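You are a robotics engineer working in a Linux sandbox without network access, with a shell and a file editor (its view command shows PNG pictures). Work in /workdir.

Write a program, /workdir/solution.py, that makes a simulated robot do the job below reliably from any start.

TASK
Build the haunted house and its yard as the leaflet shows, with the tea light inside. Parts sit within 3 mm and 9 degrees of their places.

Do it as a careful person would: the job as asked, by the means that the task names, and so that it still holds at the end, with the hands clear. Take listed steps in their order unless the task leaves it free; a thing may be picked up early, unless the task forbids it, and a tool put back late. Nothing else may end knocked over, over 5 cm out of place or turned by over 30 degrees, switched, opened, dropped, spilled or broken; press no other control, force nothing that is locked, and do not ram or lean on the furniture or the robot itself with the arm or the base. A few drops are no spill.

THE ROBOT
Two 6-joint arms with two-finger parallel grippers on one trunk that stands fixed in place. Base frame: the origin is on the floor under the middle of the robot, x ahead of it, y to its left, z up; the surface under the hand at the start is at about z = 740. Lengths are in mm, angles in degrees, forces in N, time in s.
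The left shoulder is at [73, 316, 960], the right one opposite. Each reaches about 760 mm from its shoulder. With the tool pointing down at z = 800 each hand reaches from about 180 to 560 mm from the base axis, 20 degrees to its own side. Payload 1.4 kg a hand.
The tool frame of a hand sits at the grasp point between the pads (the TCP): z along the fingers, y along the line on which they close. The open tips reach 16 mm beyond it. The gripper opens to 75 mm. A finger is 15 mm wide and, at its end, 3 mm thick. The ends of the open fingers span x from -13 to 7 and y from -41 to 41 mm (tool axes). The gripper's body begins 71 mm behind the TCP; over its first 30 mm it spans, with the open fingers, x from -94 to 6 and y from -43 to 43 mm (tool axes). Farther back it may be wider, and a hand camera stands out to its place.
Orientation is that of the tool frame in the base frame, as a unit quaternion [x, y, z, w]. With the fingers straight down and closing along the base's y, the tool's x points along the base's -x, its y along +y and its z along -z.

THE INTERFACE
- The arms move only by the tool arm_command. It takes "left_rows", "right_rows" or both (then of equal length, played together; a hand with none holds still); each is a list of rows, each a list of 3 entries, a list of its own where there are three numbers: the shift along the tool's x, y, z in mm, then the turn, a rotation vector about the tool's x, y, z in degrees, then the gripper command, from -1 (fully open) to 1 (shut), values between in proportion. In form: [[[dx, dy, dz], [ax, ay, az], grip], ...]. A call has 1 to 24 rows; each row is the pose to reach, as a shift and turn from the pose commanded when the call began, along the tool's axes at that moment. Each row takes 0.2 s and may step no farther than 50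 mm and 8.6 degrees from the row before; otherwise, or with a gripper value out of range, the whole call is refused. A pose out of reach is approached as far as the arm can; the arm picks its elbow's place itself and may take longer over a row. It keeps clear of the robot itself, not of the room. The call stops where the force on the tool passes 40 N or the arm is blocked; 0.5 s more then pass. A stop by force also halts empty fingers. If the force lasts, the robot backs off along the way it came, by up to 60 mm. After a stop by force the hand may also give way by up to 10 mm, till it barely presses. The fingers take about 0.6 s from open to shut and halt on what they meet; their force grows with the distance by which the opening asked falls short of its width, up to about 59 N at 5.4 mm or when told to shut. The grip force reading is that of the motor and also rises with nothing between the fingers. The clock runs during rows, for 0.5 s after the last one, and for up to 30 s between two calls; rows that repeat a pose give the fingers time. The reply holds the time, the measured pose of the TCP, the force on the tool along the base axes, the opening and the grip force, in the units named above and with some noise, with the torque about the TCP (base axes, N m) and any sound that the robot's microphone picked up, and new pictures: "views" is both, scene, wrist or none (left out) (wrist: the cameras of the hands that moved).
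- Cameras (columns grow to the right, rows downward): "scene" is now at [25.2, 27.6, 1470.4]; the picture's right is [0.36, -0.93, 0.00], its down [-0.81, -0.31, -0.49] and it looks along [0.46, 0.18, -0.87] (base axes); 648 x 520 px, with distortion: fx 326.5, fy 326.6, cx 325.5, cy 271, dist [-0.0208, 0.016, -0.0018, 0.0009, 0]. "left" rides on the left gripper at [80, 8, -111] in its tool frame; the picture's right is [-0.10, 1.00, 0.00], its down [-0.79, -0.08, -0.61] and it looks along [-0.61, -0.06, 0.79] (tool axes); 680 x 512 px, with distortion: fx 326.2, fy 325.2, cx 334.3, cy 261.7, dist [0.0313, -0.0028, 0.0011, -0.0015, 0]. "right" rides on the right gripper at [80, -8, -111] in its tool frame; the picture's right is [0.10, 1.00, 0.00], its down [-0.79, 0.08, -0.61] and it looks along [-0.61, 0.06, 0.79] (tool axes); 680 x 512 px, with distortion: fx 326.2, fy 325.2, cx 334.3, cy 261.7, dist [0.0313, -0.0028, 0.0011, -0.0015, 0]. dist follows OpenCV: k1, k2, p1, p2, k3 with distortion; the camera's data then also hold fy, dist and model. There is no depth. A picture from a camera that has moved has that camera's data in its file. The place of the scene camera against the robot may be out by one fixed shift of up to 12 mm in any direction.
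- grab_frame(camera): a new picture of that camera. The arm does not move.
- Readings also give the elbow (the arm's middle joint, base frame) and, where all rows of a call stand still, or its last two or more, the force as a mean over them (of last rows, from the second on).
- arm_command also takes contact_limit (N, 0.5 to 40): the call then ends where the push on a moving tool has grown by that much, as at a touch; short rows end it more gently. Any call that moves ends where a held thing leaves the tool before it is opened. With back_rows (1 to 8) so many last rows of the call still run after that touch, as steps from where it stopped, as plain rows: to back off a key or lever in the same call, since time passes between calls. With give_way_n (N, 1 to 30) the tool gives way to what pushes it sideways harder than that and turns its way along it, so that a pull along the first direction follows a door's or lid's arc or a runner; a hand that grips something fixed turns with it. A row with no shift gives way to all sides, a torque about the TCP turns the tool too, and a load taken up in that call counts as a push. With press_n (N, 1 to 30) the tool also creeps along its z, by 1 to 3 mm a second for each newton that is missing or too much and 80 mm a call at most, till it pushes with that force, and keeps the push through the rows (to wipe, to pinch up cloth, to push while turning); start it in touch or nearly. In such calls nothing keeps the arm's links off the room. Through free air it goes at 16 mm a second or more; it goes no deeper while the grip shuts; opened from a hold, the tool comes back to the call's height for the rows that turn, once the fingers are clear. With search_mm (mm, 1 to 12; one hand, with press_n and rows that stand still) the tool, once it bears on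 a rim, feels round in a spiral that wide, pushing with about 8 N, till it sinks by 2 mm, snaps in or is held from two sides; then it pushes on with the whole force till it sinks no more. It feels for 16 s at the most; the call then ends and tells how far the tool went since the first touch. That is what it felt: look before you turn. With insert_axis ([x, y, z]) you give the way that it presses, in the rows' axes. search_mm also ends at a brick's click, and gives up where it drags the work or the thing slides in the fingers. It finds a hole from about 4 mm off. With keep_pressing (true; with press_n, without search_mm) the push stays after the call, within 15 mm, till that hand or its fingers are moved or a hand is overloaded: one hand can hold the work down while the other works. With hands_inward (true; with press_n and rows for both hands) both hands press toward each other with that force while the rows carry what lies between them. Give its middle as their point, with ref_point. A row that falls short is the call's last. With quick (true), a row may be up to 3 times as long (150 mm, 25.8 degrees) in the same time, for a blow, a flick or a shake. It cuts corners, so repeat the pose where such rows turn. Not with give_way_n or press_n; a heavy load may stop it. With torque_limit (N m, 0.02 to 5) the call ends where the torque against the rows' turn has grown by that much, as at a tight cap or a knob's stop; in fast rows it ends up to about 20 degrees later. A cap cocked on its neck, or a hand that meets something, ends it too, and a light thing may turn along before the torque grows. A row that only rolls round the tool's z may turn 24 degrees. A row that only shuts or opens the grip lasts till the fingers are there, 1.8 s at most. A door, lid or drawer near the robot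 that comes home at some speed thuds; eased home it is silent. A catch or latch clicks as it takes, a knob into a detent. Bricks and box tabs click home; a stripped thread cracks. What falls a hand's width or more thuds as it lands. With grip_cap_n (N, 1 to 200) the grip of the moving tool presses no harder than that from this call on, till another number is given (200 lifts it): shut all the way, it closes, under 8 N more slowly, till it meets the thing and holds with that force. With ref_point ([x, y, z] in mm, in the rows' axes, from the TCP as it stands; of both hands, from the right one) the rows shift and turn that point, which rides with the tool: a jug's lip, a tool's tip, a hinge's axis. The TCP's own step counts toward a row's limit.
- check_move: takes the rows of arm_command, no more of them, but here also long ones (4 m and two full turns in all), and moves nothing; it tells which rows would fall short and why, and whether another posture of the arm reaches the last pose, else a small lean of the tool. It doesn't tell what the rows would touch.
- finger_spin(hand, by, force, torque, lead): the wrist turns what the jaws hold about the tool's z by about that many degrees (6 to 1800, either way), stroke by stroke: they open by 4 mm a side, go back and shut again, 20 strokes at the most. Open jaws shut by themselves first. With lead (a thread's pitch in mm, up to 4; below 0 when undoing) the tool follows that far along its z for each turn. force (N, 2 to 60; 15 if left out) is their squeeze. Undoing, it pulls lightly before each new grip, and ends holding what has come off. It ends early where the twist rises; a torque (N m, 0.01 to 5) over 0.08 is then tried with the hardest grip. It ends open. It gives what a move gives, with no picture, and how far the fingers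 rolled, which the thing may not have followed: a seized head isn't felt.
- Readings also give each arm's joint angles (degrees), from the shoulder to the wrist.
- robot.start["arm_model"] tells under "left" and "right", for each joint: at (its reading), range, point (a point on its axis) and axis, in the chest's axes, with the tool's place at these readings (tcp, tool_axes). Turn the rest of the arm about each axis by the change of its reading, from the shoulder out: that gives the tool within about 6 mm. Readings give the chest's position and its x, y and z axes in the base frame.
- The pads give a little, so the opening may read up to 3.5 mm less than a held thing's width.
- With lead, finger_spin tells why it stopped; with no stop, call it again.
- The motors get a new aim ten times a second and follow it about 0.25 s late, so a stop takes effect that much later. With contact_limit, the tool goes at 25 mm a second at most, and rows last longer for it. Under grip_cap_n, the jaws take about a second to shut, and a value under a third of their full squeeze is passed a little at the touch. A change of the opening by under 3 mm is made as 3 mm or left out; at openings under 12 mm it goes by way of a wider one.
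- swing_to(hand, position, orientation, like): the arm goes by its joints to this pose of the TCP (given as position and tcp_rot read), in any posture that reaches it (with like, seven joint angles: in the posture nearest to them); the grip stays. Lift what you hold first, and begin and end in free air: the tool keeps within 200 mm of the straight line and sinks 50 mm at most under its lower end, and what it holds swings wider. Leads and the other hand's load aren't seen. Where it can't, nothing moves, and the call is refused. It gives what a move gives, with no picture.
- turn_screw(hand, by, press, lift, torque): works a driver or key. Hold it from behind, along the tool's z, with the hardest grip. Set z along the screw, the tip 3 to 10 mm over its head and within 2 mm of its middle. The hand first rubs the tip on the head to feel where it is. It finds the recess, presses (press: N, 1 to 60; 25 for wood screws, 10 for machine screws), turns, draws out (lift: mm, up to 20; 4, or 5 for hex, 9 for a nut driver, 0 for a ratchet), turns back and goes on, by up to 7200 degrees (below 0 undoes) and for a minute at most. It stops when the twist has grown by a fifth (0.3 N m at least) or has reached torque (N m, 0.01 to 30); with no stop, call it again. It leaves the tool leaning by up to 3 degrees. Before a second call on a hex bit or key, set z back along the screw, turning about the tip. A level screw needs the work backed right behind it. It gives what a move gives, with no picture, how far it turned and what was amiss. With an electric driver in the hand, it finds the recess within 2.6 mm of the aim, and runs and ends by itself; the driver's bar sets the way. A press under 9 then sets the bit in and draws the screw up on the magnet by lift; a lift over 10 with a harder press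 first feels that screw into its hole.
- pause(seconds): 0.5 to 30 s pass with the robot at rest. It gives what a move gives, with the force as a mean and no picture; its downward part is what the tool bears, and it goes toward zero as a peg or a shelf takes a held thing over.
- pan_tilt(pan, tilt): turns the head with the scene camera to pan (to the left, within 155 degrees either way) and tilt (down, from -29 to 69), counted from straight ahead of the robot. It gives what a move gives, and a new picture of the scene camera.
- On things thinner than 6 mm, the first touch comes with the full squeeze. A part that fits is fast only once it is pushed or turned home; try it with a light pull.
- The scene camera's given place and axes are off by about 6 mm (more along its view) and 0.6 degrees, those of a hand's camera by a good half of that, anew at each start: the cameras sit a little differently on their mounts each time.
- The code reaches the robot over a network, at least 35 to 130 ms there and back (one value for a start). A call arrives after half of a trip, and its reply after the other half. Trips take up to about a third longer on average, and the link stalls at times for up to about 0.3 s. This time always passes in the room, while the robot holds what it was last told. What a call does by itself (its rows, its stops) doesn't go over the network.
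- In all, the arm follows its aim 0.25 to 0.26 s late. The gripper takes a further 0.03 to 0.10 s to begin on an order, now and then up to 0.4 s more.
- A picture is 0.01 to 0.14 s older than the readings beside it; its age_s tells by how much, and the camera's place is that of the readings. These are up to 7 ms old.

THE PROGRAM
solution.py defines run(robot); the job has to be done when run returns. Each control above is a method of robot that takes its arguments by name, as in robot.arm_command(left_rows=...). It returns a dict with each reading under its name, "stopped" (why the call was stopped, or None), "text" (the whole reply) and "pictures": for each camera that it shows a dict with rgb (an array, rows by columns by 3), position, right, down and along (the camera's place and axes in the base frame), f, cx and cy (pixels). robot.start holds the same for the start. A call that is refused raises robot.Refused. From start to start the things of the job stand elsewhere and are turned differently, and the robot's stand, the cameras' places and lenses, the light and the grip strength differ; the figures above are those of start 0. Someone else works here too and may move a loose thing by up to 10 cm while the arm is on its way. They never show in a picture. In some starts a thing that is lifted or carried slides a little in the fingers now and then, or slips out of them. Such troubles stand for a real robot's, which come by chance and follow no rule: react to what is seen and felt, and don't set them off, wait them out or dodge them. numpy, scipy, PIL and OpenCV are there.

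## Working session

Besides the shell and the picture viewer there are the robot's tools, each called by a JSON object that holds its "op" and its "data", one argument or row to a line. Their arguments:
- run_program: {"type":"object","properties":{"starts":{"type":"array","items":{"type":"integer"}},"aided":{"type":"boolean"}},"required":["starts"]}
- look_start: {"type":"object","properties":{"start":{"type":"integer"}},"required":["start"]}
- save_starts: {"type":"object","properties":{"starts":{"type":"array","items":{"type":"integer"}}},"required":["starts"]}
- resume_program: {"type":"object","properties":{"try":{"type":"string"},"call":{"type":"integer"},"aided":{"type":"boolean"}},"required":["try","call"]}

Start 0 reads:
t: 0.0
left_position: [252.1, 592.1, 956.4]
left_tcp_rot: [-0.003, 1.0, 0.005, -0.001]
left_contact_force: [-0.3, -0.4, 0.1]
left_moment: [-0.01, 0.01, 0.0]
left_grip_width: 75.0
left_gripper_force: 0.0
left_joint angles: [-50.9, 22.8, 0.0, 82.5, 74.3, 90.5, -50.5]
left_elbow: [136.9, 395.1, 1203.1]
right_position: [299.8, -398.8, 955.7]
right_tcp_rot: [0.0, 1.0, -0.005, -0.002]
right_contact_force: [0.2, 0.9, -1.1]
right_moment: [0.02, 0.0, 0.0]
right_grip_width: 75.0
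right_gripper_force: 0.0
right_joint angles: [-18.9, 6.4, 0.0, 103.4, 70.2, 90.6, -18.8]
right_elbow: [107.0, -316.0, 1221.9]
chest position: [-0.0, 0.1, 960.1]
chest axes: [[1.0, 0.0, 0.0], [0.0, 1.0, 0.0], [0.0, 0.0, 1.0]]
head pan, tilt: [21.2, 60.6]
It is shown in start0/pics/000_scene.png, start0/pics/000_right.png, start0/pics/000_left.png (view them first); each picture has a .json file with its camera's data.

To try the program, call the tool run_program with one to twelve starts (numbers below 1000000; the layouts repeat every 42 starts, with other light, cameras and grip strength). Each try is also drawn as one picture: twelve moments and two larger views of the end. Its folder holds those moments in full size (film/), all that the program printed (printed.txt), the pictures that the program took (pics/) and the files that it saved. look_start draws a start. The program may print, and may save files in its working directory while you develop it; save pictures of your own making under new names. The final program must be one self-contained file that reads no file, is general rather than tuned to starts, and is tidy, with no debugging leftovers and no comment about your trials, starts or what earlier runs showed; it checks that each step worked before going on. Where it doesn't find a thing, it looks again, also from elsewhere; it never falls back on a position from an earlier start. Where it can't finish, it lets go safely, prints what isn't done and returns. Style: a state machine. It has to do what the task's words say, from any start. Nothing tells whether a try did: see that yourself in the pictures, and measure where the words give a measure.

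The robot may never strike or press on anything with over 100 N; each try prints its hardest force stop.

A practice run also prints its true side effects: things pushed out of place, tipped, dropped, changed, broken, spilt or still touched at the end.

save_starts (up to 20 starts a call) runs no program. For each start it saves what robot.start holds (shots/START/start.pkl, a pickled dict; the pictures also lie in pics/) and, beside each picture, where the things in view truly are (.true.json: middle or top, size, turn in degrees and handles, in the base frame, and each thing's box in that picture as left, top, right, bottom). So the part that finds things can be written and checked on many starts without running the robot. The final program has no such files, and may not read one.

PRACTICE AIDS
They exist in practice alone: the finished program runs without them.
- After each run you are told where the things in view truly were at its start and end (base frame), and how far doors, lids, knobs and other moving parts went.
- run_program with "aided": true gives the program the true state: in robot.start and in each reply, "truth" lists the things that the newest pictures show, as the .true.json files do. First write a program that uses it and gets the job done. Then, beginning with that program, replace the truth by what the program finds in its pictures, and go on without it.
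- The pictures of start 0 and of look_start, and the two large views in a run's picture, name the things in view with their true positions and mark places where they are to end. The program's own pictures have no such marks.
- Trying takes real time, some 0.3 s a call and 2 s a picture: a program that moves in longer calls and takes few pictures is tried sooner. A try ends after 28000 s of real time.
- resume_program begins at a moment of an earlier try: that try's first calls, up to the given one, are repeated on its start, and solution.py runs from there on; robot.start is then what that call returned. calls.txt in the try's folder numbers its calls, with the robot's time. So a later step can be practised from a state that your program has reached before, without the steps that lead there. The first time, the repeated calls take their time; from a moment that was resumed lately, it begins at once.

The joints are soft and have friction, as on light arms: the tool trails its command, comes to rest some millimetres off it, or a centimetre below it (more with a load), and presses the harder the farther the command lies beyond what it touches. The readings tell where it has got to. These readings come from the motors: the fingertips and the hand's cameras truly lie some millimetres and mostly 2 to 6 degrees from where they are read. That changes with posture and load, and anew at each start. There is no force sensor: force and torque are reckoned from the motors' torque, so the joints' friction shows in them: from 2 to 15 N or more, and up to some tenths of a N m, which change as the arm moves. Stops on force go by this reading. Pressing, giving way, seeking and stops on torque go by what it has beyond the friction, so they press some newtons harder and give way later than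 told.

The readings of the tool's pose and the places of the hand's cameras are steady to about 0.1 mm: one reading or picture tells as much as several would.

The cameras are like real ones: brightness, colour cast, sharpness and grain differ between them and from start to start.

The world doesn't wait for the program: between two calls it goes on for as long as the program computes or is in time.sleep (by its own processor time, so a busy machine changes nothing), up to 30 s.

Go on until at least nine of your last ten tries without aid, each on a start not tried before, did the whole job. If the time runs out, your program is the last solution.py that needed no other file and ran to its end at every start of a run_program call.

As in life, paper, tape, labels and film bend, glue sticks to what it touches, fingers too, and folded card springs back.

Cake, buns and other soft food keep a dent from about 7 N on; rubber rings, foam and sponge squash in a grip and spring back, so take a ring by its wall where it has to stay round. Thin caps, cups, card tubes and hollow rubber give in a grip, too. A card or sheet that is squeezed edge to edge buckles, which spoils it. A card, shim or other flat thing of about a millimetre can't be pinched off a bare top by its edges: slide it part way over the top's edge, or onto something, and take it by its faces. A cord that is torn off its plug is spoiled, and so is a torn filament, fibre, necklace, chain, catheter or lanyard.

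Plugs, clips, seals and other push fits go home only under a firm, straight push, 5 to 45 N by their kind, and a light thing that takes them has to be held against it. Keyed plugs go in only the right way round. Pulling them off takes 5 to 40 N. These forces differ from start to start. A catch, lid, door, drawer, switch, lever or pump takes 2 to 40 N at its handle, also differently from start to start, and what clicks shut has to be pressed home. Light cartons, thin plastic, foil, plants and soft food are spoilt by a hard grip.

```bash
cd /workdir; ls -laR . | head -50; cat start0/pics/*.json; nproc; free -g; python3 -c "import cv2, numpy, scipy; print(cv2.__version__, numpy.__version__, scipy.__version__)"; pip list 2>/dev/null
```

```text
.:
total 16
drwxr-xr-x  4 agent agent 4096 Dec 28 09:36 .
drwxr-xr-x 22 root  root  4096 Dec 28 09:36 ..
drwxr-xr-x  2 agent agent 4096 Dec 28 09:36 pics
drwxr-xr-x  3 agent agent 4096 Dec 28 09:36 start0

./pics:
total 8
drwxr-xr-x 2 agent agent 4096 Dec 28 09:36 .
drwxr-xr-x 4 agent agent 4096 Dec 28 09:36 ..

./start0:
total 12
drwxr-xr-x 3 agent agent 4096 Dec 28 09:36 .
drwxr-xr-x 4 agent agent 4096 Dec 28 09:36 ..
drwxr-xr-x 2 agent agent 4096 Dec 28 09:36 pics

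./start0/pics:
total 1464
drwxr-xr-x 2 agent agent   4096 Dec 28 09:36 .
drwxr-xr-x 3 agent agent   4096 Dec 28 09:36 ..
-rw-r--r-- 1 agent agent    276 Jan  1  1970 000_left.json
-rw-r--r-- 1 agent agent 510377 Jan  1  1970 000_left.png
-rw-r--r-- 1 agent agent    276 Jan  1  1970 000_right.json
-rw-r--r-- 1 agent agent 513020 Jan  1  1970 000_right.png
-rw-r--r-- 1 agent agent    270 Jan  1  1970 000_scene.json
-rw-r--r-- 1 agent agent 448385 Jan  1  1970 000_scene.png
{"position": [172.0, 598.5, 1068.1], "right": [0.0917, 0.9957, 0.0113], "down": [0.7893, -0.0796, 0.6088], "along": [0.6071, -0.0469, -0.7932], "f": 326.2, "cx": 334.3, "cy": 261.7, "fy": 325.2, "dist": [0.0313, -0.0028, 0.0011, -0.0015, 0], "model": "radial", "age_s": 0.099}{"position": [219.1, -404.8, 1066.0], "right": [-0.0963, 0.9954, -0.0081], "down": [0.789, 0.0812, 0.6089], "along": [0.6068, 0.0523, -0.7931], "f": 326.2, "cx": 334.3, "cy": 261.7, "fy": 325.2, "dist": [0.0313, -0.0028, 0.0011, -0.0015, 0], "model": "radial", "age_s": 0.086}{"position": [25.2, 27.6, 1470.4], "right": [0.3612, -0.9325, 0.0], "down": [-0.8125, -0.3147, -0.4907], "along": [0.4576, 0.1773, -0.8713], "f": 326.5, "cx": 325.5, "cy": 271.0, "fy": 326.6, "dist": [-0.0208, 0.016, -0.0018, 0.0009, 0], "model": "radial", "age_s": 0.1}2
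               total        used        free      shared  buff/cache   available
Mem:               3           0           3           0           0           3
Swap:              0           0           0
4.12.0 2.3.5 1.16.1
```

View /workdir/start0/pics/000_scene.png

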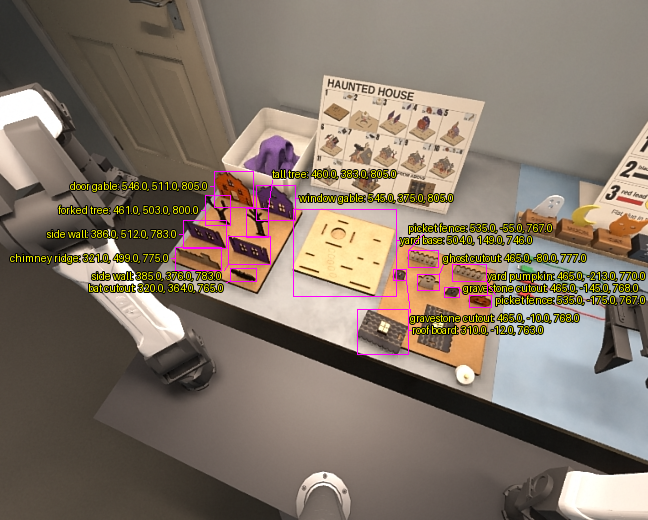

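View /workdir/start0/pics/000_right.png

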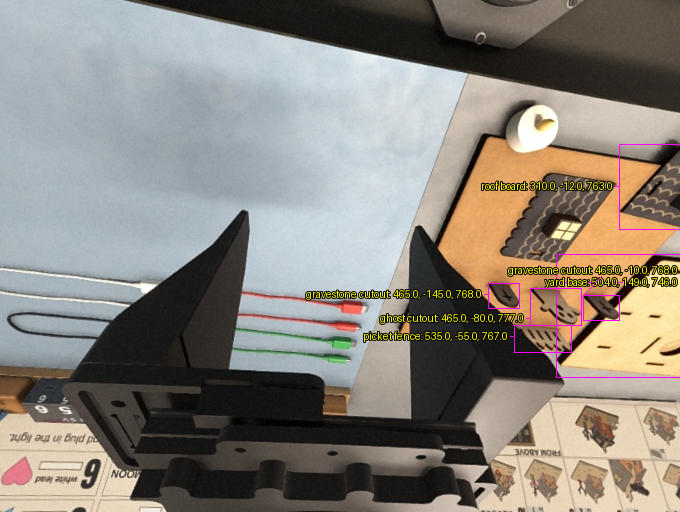

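View /workdir/start0/pics/000_left.png

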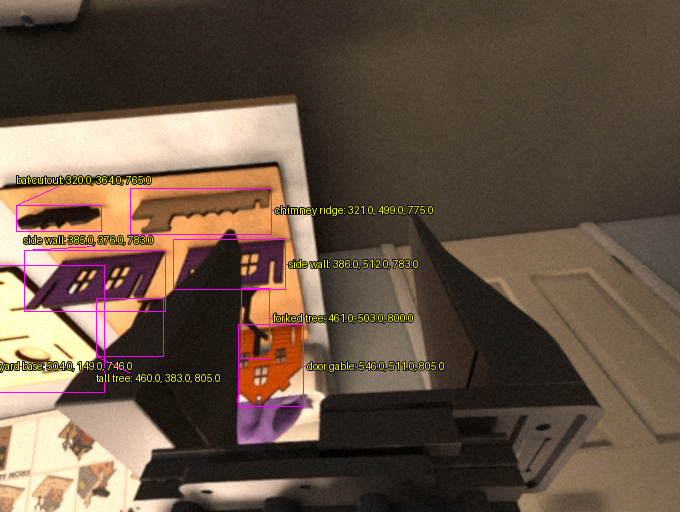

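{"op": "save_starts", "data": {
  "starts": [0,1,2,3,4,5,6,7,8,9,10,11,12,13,14,15,16,17,18,19]
}}

```text
shots/0: start.pkl, pics/000_scene.true.json, pics/000_right.true.json, pics/000_left.true.json
shots/1: start.pkl, pics/000_scene.true.json, pics/000_right.true.json, pics/000_left.true.json
shots/2: start.pkl, pics/000_scene.true.json, pics/000_right.true.json, pics/000_left.true.json
shots/3: start.pkl, pics/000_scene.true.json, pics/000_right.true.json, pics/000_left.true.json
shots/4: start.pkl, pics/000_scene.true.json, pics/000_right.true.json, pics/000_left.true.json
shots/5: start.pkl, pics/000_scene.true.json, pics/000_right.true.json, pics/000_left.true.json
shots/6: start.pkl, pics/000_scene.true.json, pics/000_right.true.json, pics/000_left.true.json
shots/7: start.pkl, pics/000_scene.true.json, pics/000_right.true.json, pics/000_left.true.json
shots/8: start.pkl, pics/000_scene.true.json, pics/000_right.true.json, pics/000_left.true.json
shots/9: start.pkl, pics/000_scene.true.json, pics/000_right.true.json, pics/000_left.true.json
shots/10: start.pkl, pics/000_scene.true.json, pics/000_right.true.json, pics/000_left.true.json
shots/11: start.pkl, pics/000_scene.true.json, pics/000_right.true.json, pics/000_left.true.json
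shots/12: start.pkl, pics/000_scene.true.json, pics/000_right.true.json, pics/000_left.true.json
shots/13: start.pkl, pics/000_scene.true.json, pics/000_right.true.json, pics/000_left.true.json
shots/14: start.pkl, pics/000_scene.true.json, pics/000_right.true.json, pics/000_left.true.json
shots/15: start.pkl, pics/000_scene.true.json, pics/000_right.true.json, pics/000_left.true.json
shots/16: start.pkl, pics/000_scene.true.json, pics/000_right.true.json, pics/000_left.true.json
shots/17: start.pkl, pics/000_scene.true.json, pics/000_right.true.json, pics/000_left.true.json
shots/18: start.pkl, pics/000_scene.true.json, pics/000_right.true.json, pics/000_left.true.json
shots/19: start.pkl, pics/000_scene.true.json, pics/000_right.true.json, pics/000_left.true.json
```

{"op": "look_start", "data": {
  "start": 1
}}

```text
t: 0.0
left_position: [253.0, 101.1, 1013.2]
left_tcp_rot: [0.001, 1.0, -0.003, -0.001]
left_contact_force: [-0.4, 0.1, 0.3]
left_moment: [-0.03, 0.03, -0.01]
left_grip_width: 75.2
left_gripper_force: 0.1
left_joint angles: [39.9, 8.5, 0.0, 87.8, 83.5, 89.8, 39.7]
left_elbow: [105.1, 262.0, 1220.8]
right_position: [307.6, -128.7, 1006.1]
right_tcp_rot: [-0.002, 1.0, 0.003, -0.001]
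right_contact_force: [1.0, 0.2, 0.7]
right_moment: [0.05, 0.01, 0.01]
right_grip_width: 75.2
right_gripper_force: 0.0
right_joint angles: [30.4, 14.8, 0.0, 81.8, 83.3, 89.7, 30.1]
right_elbow: [136.1, -255.9, 1215.0]
chest position: [-0.0, 0.0, 960.1]
chest axes: [[1.0, 0.0, 0.0], [0.0, 1.0, 0.0], [0.0, 0.0, 1.0]]
head pan, tilt: [1.0, 65.9]
pictures: runs/002_start1/pics/000_scene.png, runs/002_start1/pics/000_right.png, runs/002_start1/pics/000_left.png
```

```bash
cd /workdir; cat shots/0/pics/000_scene.true.json; echo; python3 -c "
import pickle
d=pickle.load(open('shots/0/start.pkl','rb'))
for k,v in d.items():
    if k=='pictures':
        for c,p in v.items(): print(c,{a:(b if a!='rgb' else b.shape) for a,b in p.items()})
    else: print(k,':',v)
"
```

```text
{"time_s": 0.0, "things": [{"name": "yard base", "centre": [504.0, 149.0, 746.0], "size": [228.0, 220.0, 12.0], "yaw": -89.0, "tilt": 0, "foot_top_z": [740.0, 752.0], "box": [293, 209, 396, 296]}, {"name": "side wall", "centre": [386.0, 512.0, 783.0], "size": [108.0, 4.0, 78.0], "yaw": -90.0, "tilt": 0, "foot_top_z": [744.0, 822.0], "box": [183, 220, 226, 248]}, {"name": "side wall", "centre": [385.0, 376.0, 783.0], "size": [108.0, 4.0, 78.0], "yaw": -90.0, "tilt": 0, "foot_top_z": [744.0, 822.0], "box": [228, 236, 270, 264]}, {"name": "window gable", "centre": [545.0, 375.0, 805.0], "size": [108.0, 4.0, 123.0], "yaw": -90.0, "tilt": 0, "foot_top_z": [744.0, 867.0], "box": [256, 185, 295, 220]}, {"name": "door gable", "centre": [546.0, 511.0, 805.0], "size": [108.0, 4.0, 123.0], "yaw": -90.0, "tilt": 0, "foot_top_z": [744.0, 867.0], "box": [214, 171, 253, 207]}, {"name": "chimney ridge", "centre": [321.0, 499.0, 775.0], "size": [127.0, 4.0, 63.0], "yaw": -90.0, "tilt": 0, "foot_top_z": [744.0, 807.0], "box":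 [175, 247, 221, 270]}, {"name": "bat cutout", "centre": [320.0, 364.0, 765.0], "size": [74.0, 4.0, 42.0], "yaw": -90.0, "tilt": 0, "foot_top_z": [744.0, 786.0], "box": [230, 268, 256, 281]}, {"name": "forked tree", "centre": [461.0, 503.0, 800.0], "size": [69.0, 4.0, 111.0], "yaw": -90.0, "tilt": 0, "foot_top_z": [744.0, 855.0], "box": [205, 195, 230, 225]}, {"name": "tall tree", "centre": [460.0, 383.0, 805.0], "size": [64.0, 4.0, 122.0], "yaw": -90.0, "tilt": 0, "foot_top_z": [744.0, 866.0], "box": [246, 208, 268, 237]}, {"name": "gravestone cutout", "centre": [465.0, -10.0, 768.0], "size": [27.0, 4.0, 48.0], "yaw": -90.0, "tilt": 0, "foot_top_z": [744.0, 792.0], "box": [393, 269, 406, 280]}, {"name": "gravestone cutout", "centre": [465.0, -145.0, 768.0], "size": [27.0, 4.0, 48.0], "yaw": -90.0, "tilt": 0, "foot_top_z": [744.0, 792.0], "box": [444, 287, 459, 297]}, {"name": "ghost cutout", "centre": [465.0, -80.0, 777.0], "size": [52.0, 4.0, 66.0], "yaw": -90.0, "tilt": 0, "foot_top_z": [744.0, 810.0], "box": [417, 274, 439, 290]}, {"name": "yard pumpkin", "centre": [465.0, -213.0, 770.0], "size": [50.0, 4.0, 52.0], "yaw": -90.0, "tilt": 0, "foot_top_z": [744.0, 796.0], "box": [469, 295, 491, 307]}, {"name": "picket fence", "centre": [535.0, -55.0, 767.0], "size": [73.0, 4.0, 47.0], "yaw": -90.0, "tilt": 0, "foot_top_z": [744.0, 791.0], "box": [408, 250, 438, 267]}, {"name": "picket fence", "centre": [535.0, -175.0, 767.0], "size": [73.0, 4.0, 47.0], "yaw": -90.0, "tilt": 0, "foot_top_z": [744.0, 791.0], "box": [452, 264, 486, 281]}, {"name": "roof board", "centre": [310.0, -12.0, 763.0], "size": [74.0, 104.0, 20.0], "yaw": 175.0, "tilt": 0, "foot_top_z": [753.0, 773.0], "box": [357, 309, 408, 354]}]}
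stopped : None
text : t: 0.0
left_position: [252.1, 592.1, 956.4]
left_tcp_rot: [-0.003, 1.0, 0.005, -0.001]
left_contact_force: [-0.3, -0.4, 0.1]
left_moment: [-0.01, 0.01, 0.0]
left_grip_width: 75.0
left_gripper_force: 0.0
left_joint angles: [-50.9, 22.8, 0.0, 82.5, 74.3, 90.5, -50.5]
left_elbow: [136.9, 395.1, 1203.1]
right_position: [299.8, -398.8, 955.7]
right_tcp_rot: [0.0, 1.0, -0.005, -0.002]
right_contact_force: [0.2, 0.9, -1.1]
right_moment: [0.02, 0.0, 0.0]
right_grip_width: 75.0
right_gripper_force: 0.0
right_joint angles: [-18.9, 6.4, 0.0, 103.4, 70.2, 90.6, -18.8]
right_elbow: [107.0, -316.0, 1221.9]
chest position: [-0.0, 0.1, 960.1]
chest axes: [[1.0, 0.0, 0.0], [0.0, 1.0, 0.0], [0.0, 0.0, 1.0]]
head pan, tilt: [21.2, 60.6]
t : 0.0
left_position : [252.1, 592.1, 956.4]
left_tcp_rot : [-0.003, 1.0, 0.005, -0.001]
left_contact_force : [-0.3, -0.4, 0.1]
left_moment : [-0.01, 0.01, 0.0]
left_grip_width : 75.0
left_gripper_force : 0.0
left_joint angles : [-50.9, 22.8, 0.0, 82.5, 74.3, 90.5, -50.5]
left_elbow : [136.9, 395.1, 1203.1]
right_position : [299.8, -398.8, 955.7]
right_tcp_rot : [0.0, 1.0, -0.005, -0.002]
right_contact_force : [0.2, 0.9, -1.1]
right_moment : [0.02, 0.0, 0.0]
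right_grip_width : 75.0
right_gripper_force : 0.0
right_joint angles : [-18.9, 6.4, 0.0, 103.4, 70.2, 90.6, -18.8]
right_elbow : [107.0, -316.0, 1221.9]
chest position : [-0.0, 0.1, 960.1]
chest axes : [[1.0, 0.0, 0.0], [0.0, 1.0, 0.0], [0.0, 0.0, 1.0]]
head pan, tilt : [21.2, 60.6]
scene {'position': array([  25.2,   27.6, 1470.4]), 'right': array([ 0.3612, -0.9325,  0.    ]), 'down': array([-0.8125, -0.3147, -0.4907]), 'along': array([ 0.4576,  0.1773, -0.8713]), 'f': 326.5, 'cx': 325.5, 'cy': 271.0, 'fy': 326.6, 'dist': array([-0.0208,  0.016 , -0.0018,  0.0009,  0.    ]), 'model': 'radial', 'age_s': 0.1, 'rgb': (520, 648, 3)}
right {'position': array([ 219.1, -404.8, 1066. ]), 'right': array([-0.0963,  0.9954, -0.0081]), 'down': array([0.789 , 0.0812, 0.6089]), 'along': array([ 0.6068,  0.0523, -0.7931]), 'f': 326.2, 'cx': 334.3, 'cy': 261.7, 'fy': 325.2, 'dist': array([ 0.0313, -0.0028,  0.0011, -0.0015,  0.    ]), 'model': 'radial', 'age_s': 0.086, 'rgb': (512, 680, 3)}
left {'position': array([ 172. ,  598.5, 1068.1]), 'right': array([0.0917, 0.9957, 0.0113]), 'down': array([ 0.7893, -0.0796,  0.6088]), 'along': array([ 0.6071, -0.0469, -0.7932]), 'f': 326.2, 'cx': 334.3, 'cy': 261.7, 'fy': 325.2, 'dist': array([ 0.0313, -0.0028,  0.0011, -0.0015,  0.    ]), 'model': 'radial', 'age_s': 0.099, 'rgb': (512, 680, 3)}
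arm_model : {'left': {'at': [-50.89, 22.76, 0.0, 82.53, 74.34, 90.49, -50.53], 'range': [[-148.0, 173.0], [-88.0, 118.0], [0.0, 0.0], [2.0, 175.0], [-88.0, 88.0], [2.0, 178.0], [-118.0, 118.0]], 'point': [[60.0, 300.0, -40.9], [72.6, 315.5, 0.0], [72.6, 315.5, 0.0], [137.0, 394.7, 243.4], [296.1, 590.4, 236.7], [321.3, 621.4, 163.0], [296.3, 591.2, 127.4]], 'axis': [[0.0, 0.0, -1.0], [-0.776, 0.6308, 0.0], [0.0, 0.0, 0.0], [-0.776, 0.6308, 0.0], [-0.776, 0.6308, 0.0], [0.6308, 0.776, 0.0064], [0.0026, -0.0104, 0.9999]], 'slides': [False, False, False, False, False, False, False], 'tcp': [251.9, 592.2, -3.5], 'tool_axes': [[-1.0, -0.0064, 0.0026], [-0.0063, 0.9999, 0.0104], [-0.0026, 0.0104, -0.9999]]}, 'right': {'at': [-18.87, 6.42, 0.0, 103.39, 70.16, 90.58, -18.83], 'range': [[-148.0, 173.0], [-88.0, 118.0], [0.0, 0.0], [2.0, 175.0], [-88.0, 88.0], [2.0, 178.0], [-118.0, 118.0]], 'point': [[60.0, -300.0, -40.9], [78.9, -306.4, 0.0], [78.9, -306.4, 0.0], [106.9, -316.0, 262.3], [344.2, -397.1, 235.7], [381.6, -409.9, 161.8], [344.2, -397.5, 126.4]], 'axis': [[0.0, 0.0, 1.0], [0.3234, 0.9463, 0.0], [0.0, 0.0, 0.0], [0.3234, 0.9463, 0.0], [0.3234, 0.9463, 0.0], [-0.9463, 0.3234, -0.0005], [-0.0028, -0.0097, -1.0]], 'slides': [False, False, False, False, False, False, False], 'tcp': [299.8, -398.7, -4.4], 'tool_axes': [[-1.0, 0.0007, 0.0028], [0.0007, 1.0, -0.0097], [-0.0028, -0.0097, -1.0]]}}
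```

View /workdir/runs/002_start1/pics/000_scene.png

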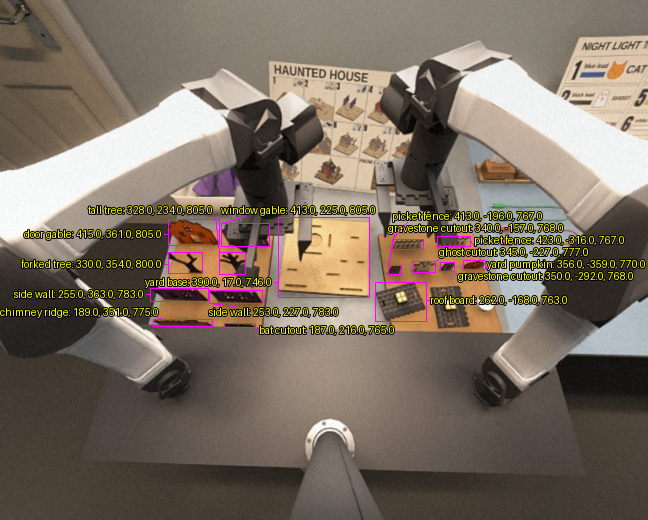

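{"op": "save_starts", "data": {
  "starts": [20,21,22,23,24,25,26,27,28,29,30,31,32,33,34,35,36,37,38,39]
}}

```text
shots/20: start.pkl, pics/000_scene.true.json, pics/000_right.true.json, pics/000_left.true.json
shots/21: start.pkl, pics/000_scene.true.json, pics/000_right.true.json, pics/000_left.true.json
shots/22: start.pkl, pics/000_scene.true.json, pics/000_right.true.json, pics/000_left.true.json
shots/23: start.pkl, pics/000_scene.true.json, pics/000_right.true.json, pics/000_left.true.json
shots/24: start.pkl, pics/000_scene.true.json, pics/000_right.true.json, pics/000_left.true.json
shots/25: start.pkl, pics/000_scene.true.json, pics/000_right.true.json, pics/000_left.true.json
shots/26: start.pkl, pics/000_scene.true.json, pics/000_right.true.json, pics/000_left.true.json
shots/27: start.pkl, pics/000_scene.true.json, pics/000_right.true.json, pics/000_left.true.json
shots/28: start.pkl, pics/000_scene.true.json, pics/000_right.true.json, pics/000_left.true.json
shots/29: start.pkl, pics/000_scene.true.json, pics/000_right.true.json, pics/000_left.true.json
shots/30: start.pkl, pics/000_scene.true.json, pics/000_right.true.json, pics/000_left.true.json
shots/31: start.pkl, pics/000_scene.true.json, pics/000_right.true.json, pics/000_left.true.json
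shots/32: start.pkl, pics/000_scene.true.json, pics/000_right.true.json, pics/000_left.true.json
shots/33: start.pkl, pics/000_scene.true.json, pics/000_right.true.json, pics/000_left.true.json
shots/34: start.pkl, pics/000_scene.true.json, pics/000_right.true.json, pics/000_left.true.json
shots/35: start.pkl, pics/000_scene.true.json, pics/000_right.true.json, pics/000_left.true.json
shots/36: start.pkl, pics/000_scene.true.json, pics/000_right.true.json, pics/000_left.true.json
shots/37: start.pkl, pics/000_scene.true.json, pics/000_right.true.json, pics/000_left.true.json
shots/38: start.pkl, pics/000_scene.true.json, pics/000_right.true.json, pics/000_left.true.json
shots/39: start.pkl, pics/000_scene.true.json, pics/000_right.true.json, pics/000_left.true.json
```

{"op": "save_starts", "data": {
  "starts": [40,41,42,43]
}}

```text
shots/40: start.pkl, pics/000_scene.true.json, pics/000_right.true.json, pics/000_left.true.json
shots/41: start.pkl, pics/000_scene.true.json, pics/000_right.true.json, pics/000_left.true.json
shots/42: start.pkl, pics/000_scene.true.json, pics/000_right.true.json, pics/000_left.true.json
shots/43: start.pkl, pics/000_scene.true.json, pics/000_right.true.json, pics/000_left.true.json
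```

```bash
cd /workdir; mkdir -p tmp; cat > tmp/ls.py <<'E'
import pickle, json, glob, numpy as np
from PIL import Image
for s in range(44):
    d=pickle.load(open(f'shots/{s}/start.pkl','rb'))
    th={}
    seen=[]
    for c in ('scene','left','right'):
        for t in json.load(open(f'shots/{s}/pics/000_{c}.true.json'))['things']:
            k=(t['name'],tuple(t['centre']))
            if k not in seen: seen.append(k); th.setdefault(t['name'],[]).append(t)
    print(s,d['left_position'],d['right_position'],d['head pan, tilt'],d['chest position'],len(seen))
    for n in ('yard base','door gable','picket fence','roof board','tea light'):
        print('    ',n,[(t['centre'],t['yaw']) for t in th.get(n,[])])
E
python3 tmp/ls.py | head -150
```

```text
0 [252.1, 592.1, 956.4] [299.8, -398.8, 955.7] [21.2, 60.6] [-0.0, 0.1, 960.1] 16
     yard base [([504.0, 149.0, 746.0], -89.0)]
     door gable [([546.0, 511.0, 805.0], -90.0)]
     picket fence [([535.0, -55.0, 767.0], -90.0), ([535.0, -175.0, 767.0], -90.0)]
     roof board [([310.0, -12.0, 763.0], 175.0)]
     tea light []
1 [253.0, 101.1, 1013.2] [307.6, -128.7, 1006.1] [1.0, 65.9] [-0.0, 0.0, 960.1] 16
     yard base [([390.0, 17.0, 746.0], -93.0)]
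     door gable [([415.0, 361.0, 805.0], -91.0)]
     picket fence [([413.0, -196.0, 767.0], -85.0), ([423.0, -316.0, 767.0], -85.0)]
     roof board [([262.0, -168.0, 763.0], -162.0)]
     tea light []
2 [283.4, 273.6, 1000.0] [297.6, -400.0, 952.7] [16.3, 55.1] [-0.1, 0.0, 959.9] 16
     yard base [([486.0, 149.0, 746.0], -90.0)]
     door gable [([535.0, 497.0, 805.0], -91.0)]
     picket fence [([511.0, -59.0, 767.0], -87.0), ([518.0, -179.0, 767.0], -87.0)]
     roof board [([341.0, -53.0, 763.0], -87.0)]
     tea light []
3 [303.8, 547.4, 956.6] [276.7, -442.4, 955.7] [9.8, 55.8] [0.1, 0.1, 959.9] 16
     yard base [([503.0, 67.0, 746.0], -86.0)]
     door gable [([595.0, 418.0, 805.0], -88.0)]
     picket fence [([587.0, -144.0, 767.0], -86.0), ([595.0, -264.0, 767.0], -86.0)]
     roof board [([417.0, -140.0, 763.0], -86.0)]
     tea light []
4 [292.4, 160.5, 1022.7] [322.8, -83.3, 956.5] [9.5, 64.0] [-0.0, -0.1, 959.9] 16
     yard base [([425.0, 60.0, 746.0], -90.0)]
     door gable [([478.0, 404.0, 805.0], -88.0)]
     picket fence [([467.0, -143.0, 767.0], -87.0), ([474.0, -262.0, 767.0], -87.0)]
     roof board [([242.0, -114.0, 763.0], -56.0)]
     tea light []
5 [273.1, 576.5, 957.3] [291.3, -415.0, 955.8] [5.7, 56.5] [-0.1, 0.0, 960.1] 16
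     yard base [([450.0, 129.0, 746.0], -177.0)]
     door gable [([599.0, 469.0, 805.0], -88.0)]
     picket fence [([588.0, -117.0, 767.0], -99.0), ([569.0, -236.0, 767.0], -99.0)]
     roof board [([422.0, -76.0, 763.0], -99.0)]
     tea light []
6 [345.7, 191.1, 956.8] [259.6, -81.9, 1020.1] [10.5, 62.7] [-0.1, -0.1, 960.2] 16
     yard base [([425.0, 60.0, 746.0], -90.0)]
     door gable [([478.0, 416.0, 805.0], -86.0)]
     picket fence [([485.0, -155.0, 767.0], -90.0), ([485.0, -275.0, 767.0], -90.0)]
     roof board [([353.0, -87.0, 763.0], -169.0)]
     tea light []
7 [263.0, 76.3, 1016.2] [248.2, -114.0, 1023.5] [-4.9, 62.7] [0.1, -0.1, 960.1] 16
     yard base [([406.0, -34.0, 746.0], -88.0)]
     door gable [([493.0, 316.0, 805.0], -89.0)]
     picket fence [([475.0, -246.0, 767.0], -88.0), ([480.0, -366.0, 767.0], -88.0)]
     roof board [([294.0, -205.0, 763.0], -162.0)]
     tea light []
8 [303.7, 137.6, 957.4] [307.1, -128.5, 957.2] [-0.6, 60.2] [0.1, 0.0, 960.2] 16
     yard base [([475.0, 10.0, 746.0], -90.0)]
     door gable [([553.0, 349.0, 805.0], -90.0)]
     picket fence [([535.0, -205.0, 767.0], -90.0), ([535.0, -325.0, 767.0], -90.0)]
     roof board [([387.0, -138.0, 763.0], -83.0)]
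     tea light []
9 [330.5, 519.3, 956.4] [261.0, -467.9, 988.6] [10.6, 64.4] [-0.0, 0.2, 959.9] 16
     yard base [([478.0, 8.0, 746.0], -89.0)]
     door gable [([537.0, 357.0, 805.0], -90.0)]
     picket fence [([531.0, -210.0, 767.0], -93.0), ([524.0, -330.0, 767.0], -93.0)]
     roof board [([316.0, -156.0, 763.0], 164.0)]
     tea light []
10 [318.0, 234.9, 1007.1] [289.8, -425.4, 956.9] [6.8, 52.3] [0.1, -0.1, 960.0] 16
     yard base [([525.0, 110.0, 746.0], -90.0)]
     door gable [([580.0, 464.0, 805.0], -88.0)]
     picket fence [([591.0, -115.0, 767.0], -90.0), ([591.0, -235.0, 767.0], -90.0)]
     roof board [([441.0, -66.0, 763.0], -105.0)]
     tea light []
11 [351.8, 180.2, 957.6] [273.2, -451.0, 955.9] [2.5, 56.3] [0.1, 0.0, 959.9] 16
     yard base [([500.0, 45.0, 746.0], 10.0)]
     door gable [([590.0, 403.0, 805.0], -90.0)]
     picket fence [([569.0, -172.0, 767.0], -90.0), ([568.0, -292.0, 767.0], -90.0)]
     roof board [([396.0, -122.0, 763.0], 61.0)]
     tea light []
12 [290.6, 163.6, 1020.7] [277.2, -441.7, 993.7] [2.2, 51.4] [0.2, 0.2, 960.0] 16
     yard base [([392.0, 64.0, 746.0], -95.0)]
     door gable [([540.0, 403.0, 805.0], -90.0)]
     picket fence [([535.0, -155.0, 767.0], -90.0), ([535.0, -275.0, 767.0], -90.0)]
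     roof board [([311.0, -90.0, 763.0], -41.0)]
     tea light []
13 [347.6, 190.6, 956.4] [323.7, -78.7, 956.7] [8.7, 63.3] [0.1, -0.0, 960.1] 16
     yard base [([383.0, 63.0, 746.0], -87.0)]
     door gable [([474.0, 406.0, 805.0], -93.0)]
     picket fence [([477.0, -156.0, 767.0], -91.0), ([474.0, -276.0, 767.0], -91.0)]
     roof board [([307.0, -137.0, 763.0], -91.0)]
     tea light []
14 [279.8, 441.7, 954.6] [245.0, -486.7, 983.1] [-8.2, 58.8] [-0.2, -0.1, 959.9] 16
     yard base [([586.0, -40.0, 746.0], -89.0)]
     door gable [([645.0, 304.0, 805.0], -88.0)]
     picket fence [([616.0, -257.0, 767.0], -91.0), ([615.0, -377.0, 767.0], -91.0)]
     roof board [([405.0, -195.0, 763.0], 154.0)]
     tea light []
15 [278.0, 184.3, 1018.8] [275.0, -442.2, 987.8] [9.6, 63.6] [0.2, 0.1, 960.2] 16
     yard base [([389.0, 52.0, 746.0], -88.0)]
     door gable [([542.0, 409.0, 805.0], -93.0)]
     picket fence [([533.0, -160.0, 767.0], -90.0), ([533.0, -280.0, 767.0], -90.0)]
     roof board [([377.0, -90.0, 763.0], -165.0)]
     tea light []
16 [250.9, 478.8, 956.0] [274.1, -450.4, 956.3] [7.2, 68.7] [-0.1, 0.1, 959.9] 16
     yard base [([496.0, 60.0, 746.0], -85.0)]
     door gable [([548.0, 410.0, 805.0], -92.0)]
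     picket fence [([537.0, -158.0, 767.0], -90.0), ([537.0, -278.0, 767.0], -90.0)]
     roof board [([334.0, -94.0, 763.0], -114.0)]
     tea light []
17 [304.8, 138.0, 957.0] [316.1, -107.6, 957.0] [9.6, 63.4] [-0.1, -0.2, 960.1] 16
     yard base [([447.0, 68.0, 746.0], -87.0)]
     door gable [([473.0, 411.0, 805.0], -91.0)]
     picket fence [([468.0, -149.0, 767.0], -89.0), ([471.0, -269.0, 767.0], -89.0)]
     roof board [([298.0, -137.0, 763.0], -89.0)]
     tea light []
18 [263.3, 460.5, 957.0] [261.0, -466.6, 1003.6] [-5.4, 65.3] [0.0, -0.0, 960.1] 16
     yard base [([465.0, 15.0, 746.0], 10.0)]
     door gable [([590.0, 353.0, 805.0], -90.0)]
     picket fence [([592.0, -205.0, 767.0], -89.0), ([594.0, -325.0, 767.0], -89.0)]
     roof board [([422.0, -192.0, 763.0], -89.0)]
     tea light []
19 [202.2, 517.1, 1008.7] [302.4, -396.1, 954.7] [18.8, 68.8] [-0.0, 0.0, 960.0] 16
     yard base [([457.0, 163.0, 746.0], -94.0)]
     door gable [([537.0, 508.0, 805.0], -88.0)]
     picket fence [([536.0, -53.0, 767.0], -89.0), ([538.0, -173.0, 767.0], -89.0)]
     roof board [([294.0, -28.0, 763.0], -1.0)]
     tea light []
20 [356.5, 170.4, 957.0] [314.1, -111.7, 957.1] [-1.1, 58.9] [0.1, -0.1, 960.1] 16
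     yard base [([498.0, 3.0, 746.0], -88.0)]
     door gable [([523.0, 344.0, 805.0], -89.0)]
     picket fence [([532.0, -204.0, 767.0], -90.0), ([531.0, -324.0, 767.0], -90.0)]
     roof board [([300.0, -144.0, 763.0], -13.0)]
     tea light []
21 [284.7, 274.8, 978.5] [270.5, -40.4, 998.7] [20.8, 62.5] [0.1, -0.2, 960.2] 16
     yard base [([455.0, 167.0, 746.0], -89.0)]
     door gable [([499.0, 512.0, 805.0], -92.0)]
     picket fence [([485.0, -55.0, 767.0], -90.0), ([485.0, -175.0, 767.0], -90.0)]
     roof board [([309.0, -25.0, 763.0], 170.0)]
     tea light []
22 [259.6, 593.6, 957.2] [297.2, -404.4, 976.5] [18.8, 51.1] [0.2, -0.1, 960.2] 16
     yard base [([535.0, 162.0, 746.0], -92.0)]
     door gable [([602.0, 496.0, 805.0], -91.0)]
     picket fence [([584.0, -48.0, 767.0], -88.0), ([588.0, -168.0, 767.0], -88.0)]
     roof board [([334.0, -11.0, 762.0], 177.0)]
     tea light []
23 [306.1, 136.2, 1004.0] [303.6, -138.0, 958.0] [-2.1, 66.7] [-0.1, 0.1, 960.2] 16
     yard base [([303.0, 15.0, 746.0], 94.0)]
     door gable [([440.0, 353.0, 805.0], -90.0)]
     picket fence [([445.0, -201.0, 767.0], -90.0), ([445.0, -321.0, 767.0], -90.0)]
     roof board [([265.0, -135.0, 763.0], 141.0)]
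     tea light []
24 [328.8, 219.9, 957.6] [319.6, -96.8, 957.7] [13.6, 58.8] [0.0, -0.0, 959.8] 16
     yard base [([443.0, 115.0, 746.0], 178.0)]
     door gable [([541.0, 459.0, 805.0], -88.0)]
     picket fence [([542.0, -109.0, 767.0], -88.0), ([547.0, -229.0, 767.0], -88.0)]
     roof board [([362.0, -68.0, 763.0], -110.0)]
     tea light []
```

```bash
cd /workdir; python3 tmp/ls.py | tail -114 | grep -v "tea light"; python3 - <<'E'
import pickle, numpy as np
from PIL import Image
ims=[]
for s in range(12):
    d=pickle.load(open(f'shots/{s}/start.pkl','rb'))
    ims.append(d['pictures']['scene']['rgb'])
g=np.vstack([np.hstack(ims[i*3:i*3+3]) for i in range(2)])
Image.fromarray(g).save('tmp/g0.png')
g=np.vstack([np.hstack(ims[6+i*3:6+i*3+3]) for i in range(2)])
Image.fromarray(g).save('tmp/g1.png')
im=Image.fromarray(ims[0]).crop((160,60,520,400)).resize((1440,1360),Image.LANCZOS); im.save('tmp/c0.png')
E
```

```text
25 [323.4, 79.2, 958.1] [342.7, -195.0, 957.8] [-6.2, 63.7] [-0.1, 0.1, 960.1] 16
     yard base [([383.0, -49.0, 746.0], -5.0)]
     door gable [([491.0, 299.0, 805.0], -89.0)]
     picket fence [([486.0, -263.0, 767.0], -92.0), ([481.0, -383.0, 767.0], -92.0)]
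     roof board [([266.0, -210.0, 763.0], -56.0)]
26 [317.5, 100.8, 957.3] [330.6, -213.9, 956.6] [-2.7, 62.4] [-0.1, 0.1, 959.9] 16
     yard base [([425.0, -40.0, 746.0], -90.0)]
     door gable [([495.0, 301.0, 805.0], -94.0)]
     picket fence [([485.0, -255.0, 767.0], -90.0), ([485.0, -375.0, 767.0], -90.0)]
     roof board [([320.0, -198.0, 763.0], 91.0)]
27 [303.0, 141.2, 958.0] [265.8, -61.9, 980.3] [8.5, 62.1] [-0.0, 0.0, 960.0] 16
     yard base [([394.0, 65.0, 746.0], -90.0)]
     door gable [([440.0, 403.0, 805.0], -90.0)]
     picket fence [([430.0, -143.0, 767.0], -85.0), ([440.0, -262.0, 767.0], -85.0)]
     roof board [([247.0, -98.0, 763.0], -33.0)]
28 [296.1, 154.6, 1017.8] [326.1, -525.0, 956.7] [3.3, 59.7] [-0.1, 0.1, 960.0] 16
     yard base [([551.0, 16.0, 746.0], -96.0)]
     door gable [([593.0, 366.0, 805.0], -91.0)]
     picket fence [([584.0, -209.0, 767.0], -90.0), ([584.0, -329.0, 767.0], -90.0)]
     roof board [([357.0, -172.0, 763.0], -80.0)]
29 [303.1, 250.4, 956.7] [287.1, -420.8, 954.8] [12.4, 60.2] [0.0, 0.2, 960.1] 16
     yard base [([491.0, 109.0, 746.0], -95.0)]
     door gable [([535.0, 456.0, 805.0], -91.0)]
     picket fence [([526.0, -120.0, 767.0], -90.0), ([525.0, -240.0, 767.0], -90.0)]
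     roof board [([300.0, -100.0, 763.0], 100.0)]
30 [273.2, 576.6, 957.8] [291.5, -415.4, 953.1] [18.9, 56.5] [-0.2, -0.0, 960.1] 16
     yard base [([470.0, 119.0, 746.0], -89.0)]
     door gable [([520.0, 462.0, 805.0], -87.0)]
     picket fence [([533.0, -96.0, 767.0], -89.0), ([534.0, -216.0, 767.0], -89.0)]
     roof board [([379.0, -53.0, 763.0], -138.0)]
31 [317.7, 104.9, 979.2] [243.7, -485.2, 957.3] [-0.6, 58.9] [-0.1, -0.0, 960.1] 16
     yard base [([539.0, -42.0, 746.0], 4.0)]
     door gable [([564.0, 317.0, 805.0], -88.0)]
     picket fence [([585.0, -255.0, 767.0], -90.0), ([585.0, -375.0, 767.0], -90.0)]
     roof board [([421.0, -200.0, 763.0], -50.0)]
32 [275.5, 575.1, 956.9] [264.5, -62.9, 1011.2] [11.1, 59.7] [0.2, 0.2, 960.0] 16
     yard base [([454.0, 108.0, 746.0], -91.0)]
     door gable [([543.0, 460.0, 805.0], -91.0)]
     picket fence [([511.0, -108.0, 767.0], -91.0), ([509.0, -228.0, 767.0], -91.0)]
     roof board [([336.0, -53.0, 763.0], 5.0)]
33 [268.1, 456.6, 955.8] [257.8, -472.9, 956.4] [3.7, 51.1] [0.1, -0.1, 960.0] 16
     yard base [([488.0, 5.0, 746.0], -91.0)]
     door gable [([588.0, 359.0, 805.0], -88.0)]
     picket fence [([594.0, -213.0, 767.0], -90.0), ([593.0, -333.0, 767.0], -90.0)]
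     roof board [([401.0, -176.0, 763.0], -96.0)]
34 [336.9, 205.0, 956.5] [275.0, -444.1, 955.2] [5.7, 61.5] [0.0, -0.1, 960.0] 16
     yard base [([471.0, 51.0, 746.0], -92.0)]
     door gable [([542.0, 411.0, 805.0], -86.0)]
     picket fence [([512.0, -153.0, 767.0], -90.0), ([512.0, -273.0, 767.0], -90.0)]
     roof board [([342.0, -138.0, 763.0], -90.0)]
35 [312.8, 115.3, 990.9] [255.8, -92.8, 1013.6] [5.5, 61.6] [-0.2, 0.2, 960.2] 16
     yard base [([410.0, 11.0, 746.0], -81.0)]
     door gable [([474.0, 365.0, 805.0], -90.0)]
     picket fence [([496.0, -220.0, 767.0], -91.0), ([495.0, -340.0, 767.0], -91.0)]
     roof board [([326.0, -203.0, 763.0], -91.0)]
36 [311.7, 242.2, 984.4] [289.2, -423.0, 1005.8] [11.2, 57.8] [0.1, -0.0, 960.0] 16
     yard base [([500.0, 109.0, 746.0], -89.0)]
     door gable [([545.0, 447.0, 805.0], -93.0)]
     picket fence [([540.0, -102.0, 767.0], -92.0), ([536.0, -222.0, 767.0], -92.0)]
     roof board [([318.0, -35.0, 763.0], 157.0)]
37 [329.2, 273.5, 956.4] [300.4, -396.0, 953.6] [15.6, 59.8] [0.0, 0.1, 960.2] 16
     yard base [([491.0, 167.0, 746.0], -87.0)]
     door gable [([548.0, 505.0, 805.0], -89.0)]
     picket fence [([530.0, -66.0, 767.0], -93.0), ([524.0, -186.0, 767.0], -93.0)]
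     roof board [([330.0, -21.0, 763.0], 79.0)]
38 [257.2, 92.5, 1012.0] [261.8, -468.5, 955.3] [6.3, 54.5] [-0.2, -0.1, 959.9] 16
     yard base [([508.0, -2.0, 746.0], -89.0)]
     door gable [([530.0, 372.0, 805.0], -89.0)]
     picket fence [([535.0, -205.0, 767.0], -90.0), ([535.0, -325.0, 767.0], -90.0)]
     roof board [([365.0, -190.0, 763.0], -90.0)]
39 [319.5, 94.2, 957.3] [259.5, -466.9, 990.2] [-2.9, 52.7] [0.1, 0.1, 959.9] 16
     yard base [([458.0, 12.0, 746.0], -89.0)]
     door gable [([523.0, 343.0, 805.0], -91.0)]
     picket fence [([536.0, -212.0, 767.0], -96.0), ([524.0, -331.0, 767.0], -96.0)]
     roof board [([314.0, -151.0, 763.0], -138.0)]
40 [295.2, 156.8, 998.9] [306.2, -133.7, 957.6] [11.9, 58.7] [-0.0, -0.1, 959.9] 16
     yard base [([443.0, 22.0, 746.0], -91.0)]
     door gable [([537.0, 359.0, 805.0], -89.0)]
     picket fence [([536.0, -215.0, 767.0], -90.0), ([536.0, -335.0, 767.0], -90.0)]
     roof board [([345.0, -176.0, 763.0], -56.0)]
41 [360.9, 255.9, 956.1] [286.1, -424.1, 953.4] [5.3, 66.3] [0.0, 0.1, 959.9] 16
     yard base [([525.0, 110.0, 746.0], -90.0)]
     door gable [([582.0, 448.0, 805.0], -91.0)]
     picket fence [([569.0, -116.0, 767.0], -92.0), ([565.0, -236.0, 767.0], -92.0)]
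     roof board [([411.0, -72.0, 763.0], 11.0)]
42 [307.0, 244.5, 987.2] [299.0, -398.0, 955.1] [25.1, 59.8] [0.1, 0.1, 960.1] 16
     yard base [([504.0, 149.0, 746.0], -89.0)]
     door gable [([546.0, 511.0, 805.0], -90.0)]
     picket fence [([535.0, -55.0, 767.0], -90.0), ([535.0, -175.0, 767.0], -90.0)]
     roof board [([310.0, -11.0, 763.0], 175.0)]
43 [295.2, 155.4, 1026.9] [304.1, -139.2, 985.1] [1.5, 66.3] [-0.1, -0.1, 959.9] 16
     yard base [([390.0, 17.0, 746.0], -93.0)]
     door gable [([415.0, 361.0, 805.0], -91.0)]
     picket fence [([413.0, -196.0, 767.0], -85.0), ([423.0, -316.0, 767.0], -85.0)]
     roof board [([262.0, -168.0, 763.0], -162.0)]
```

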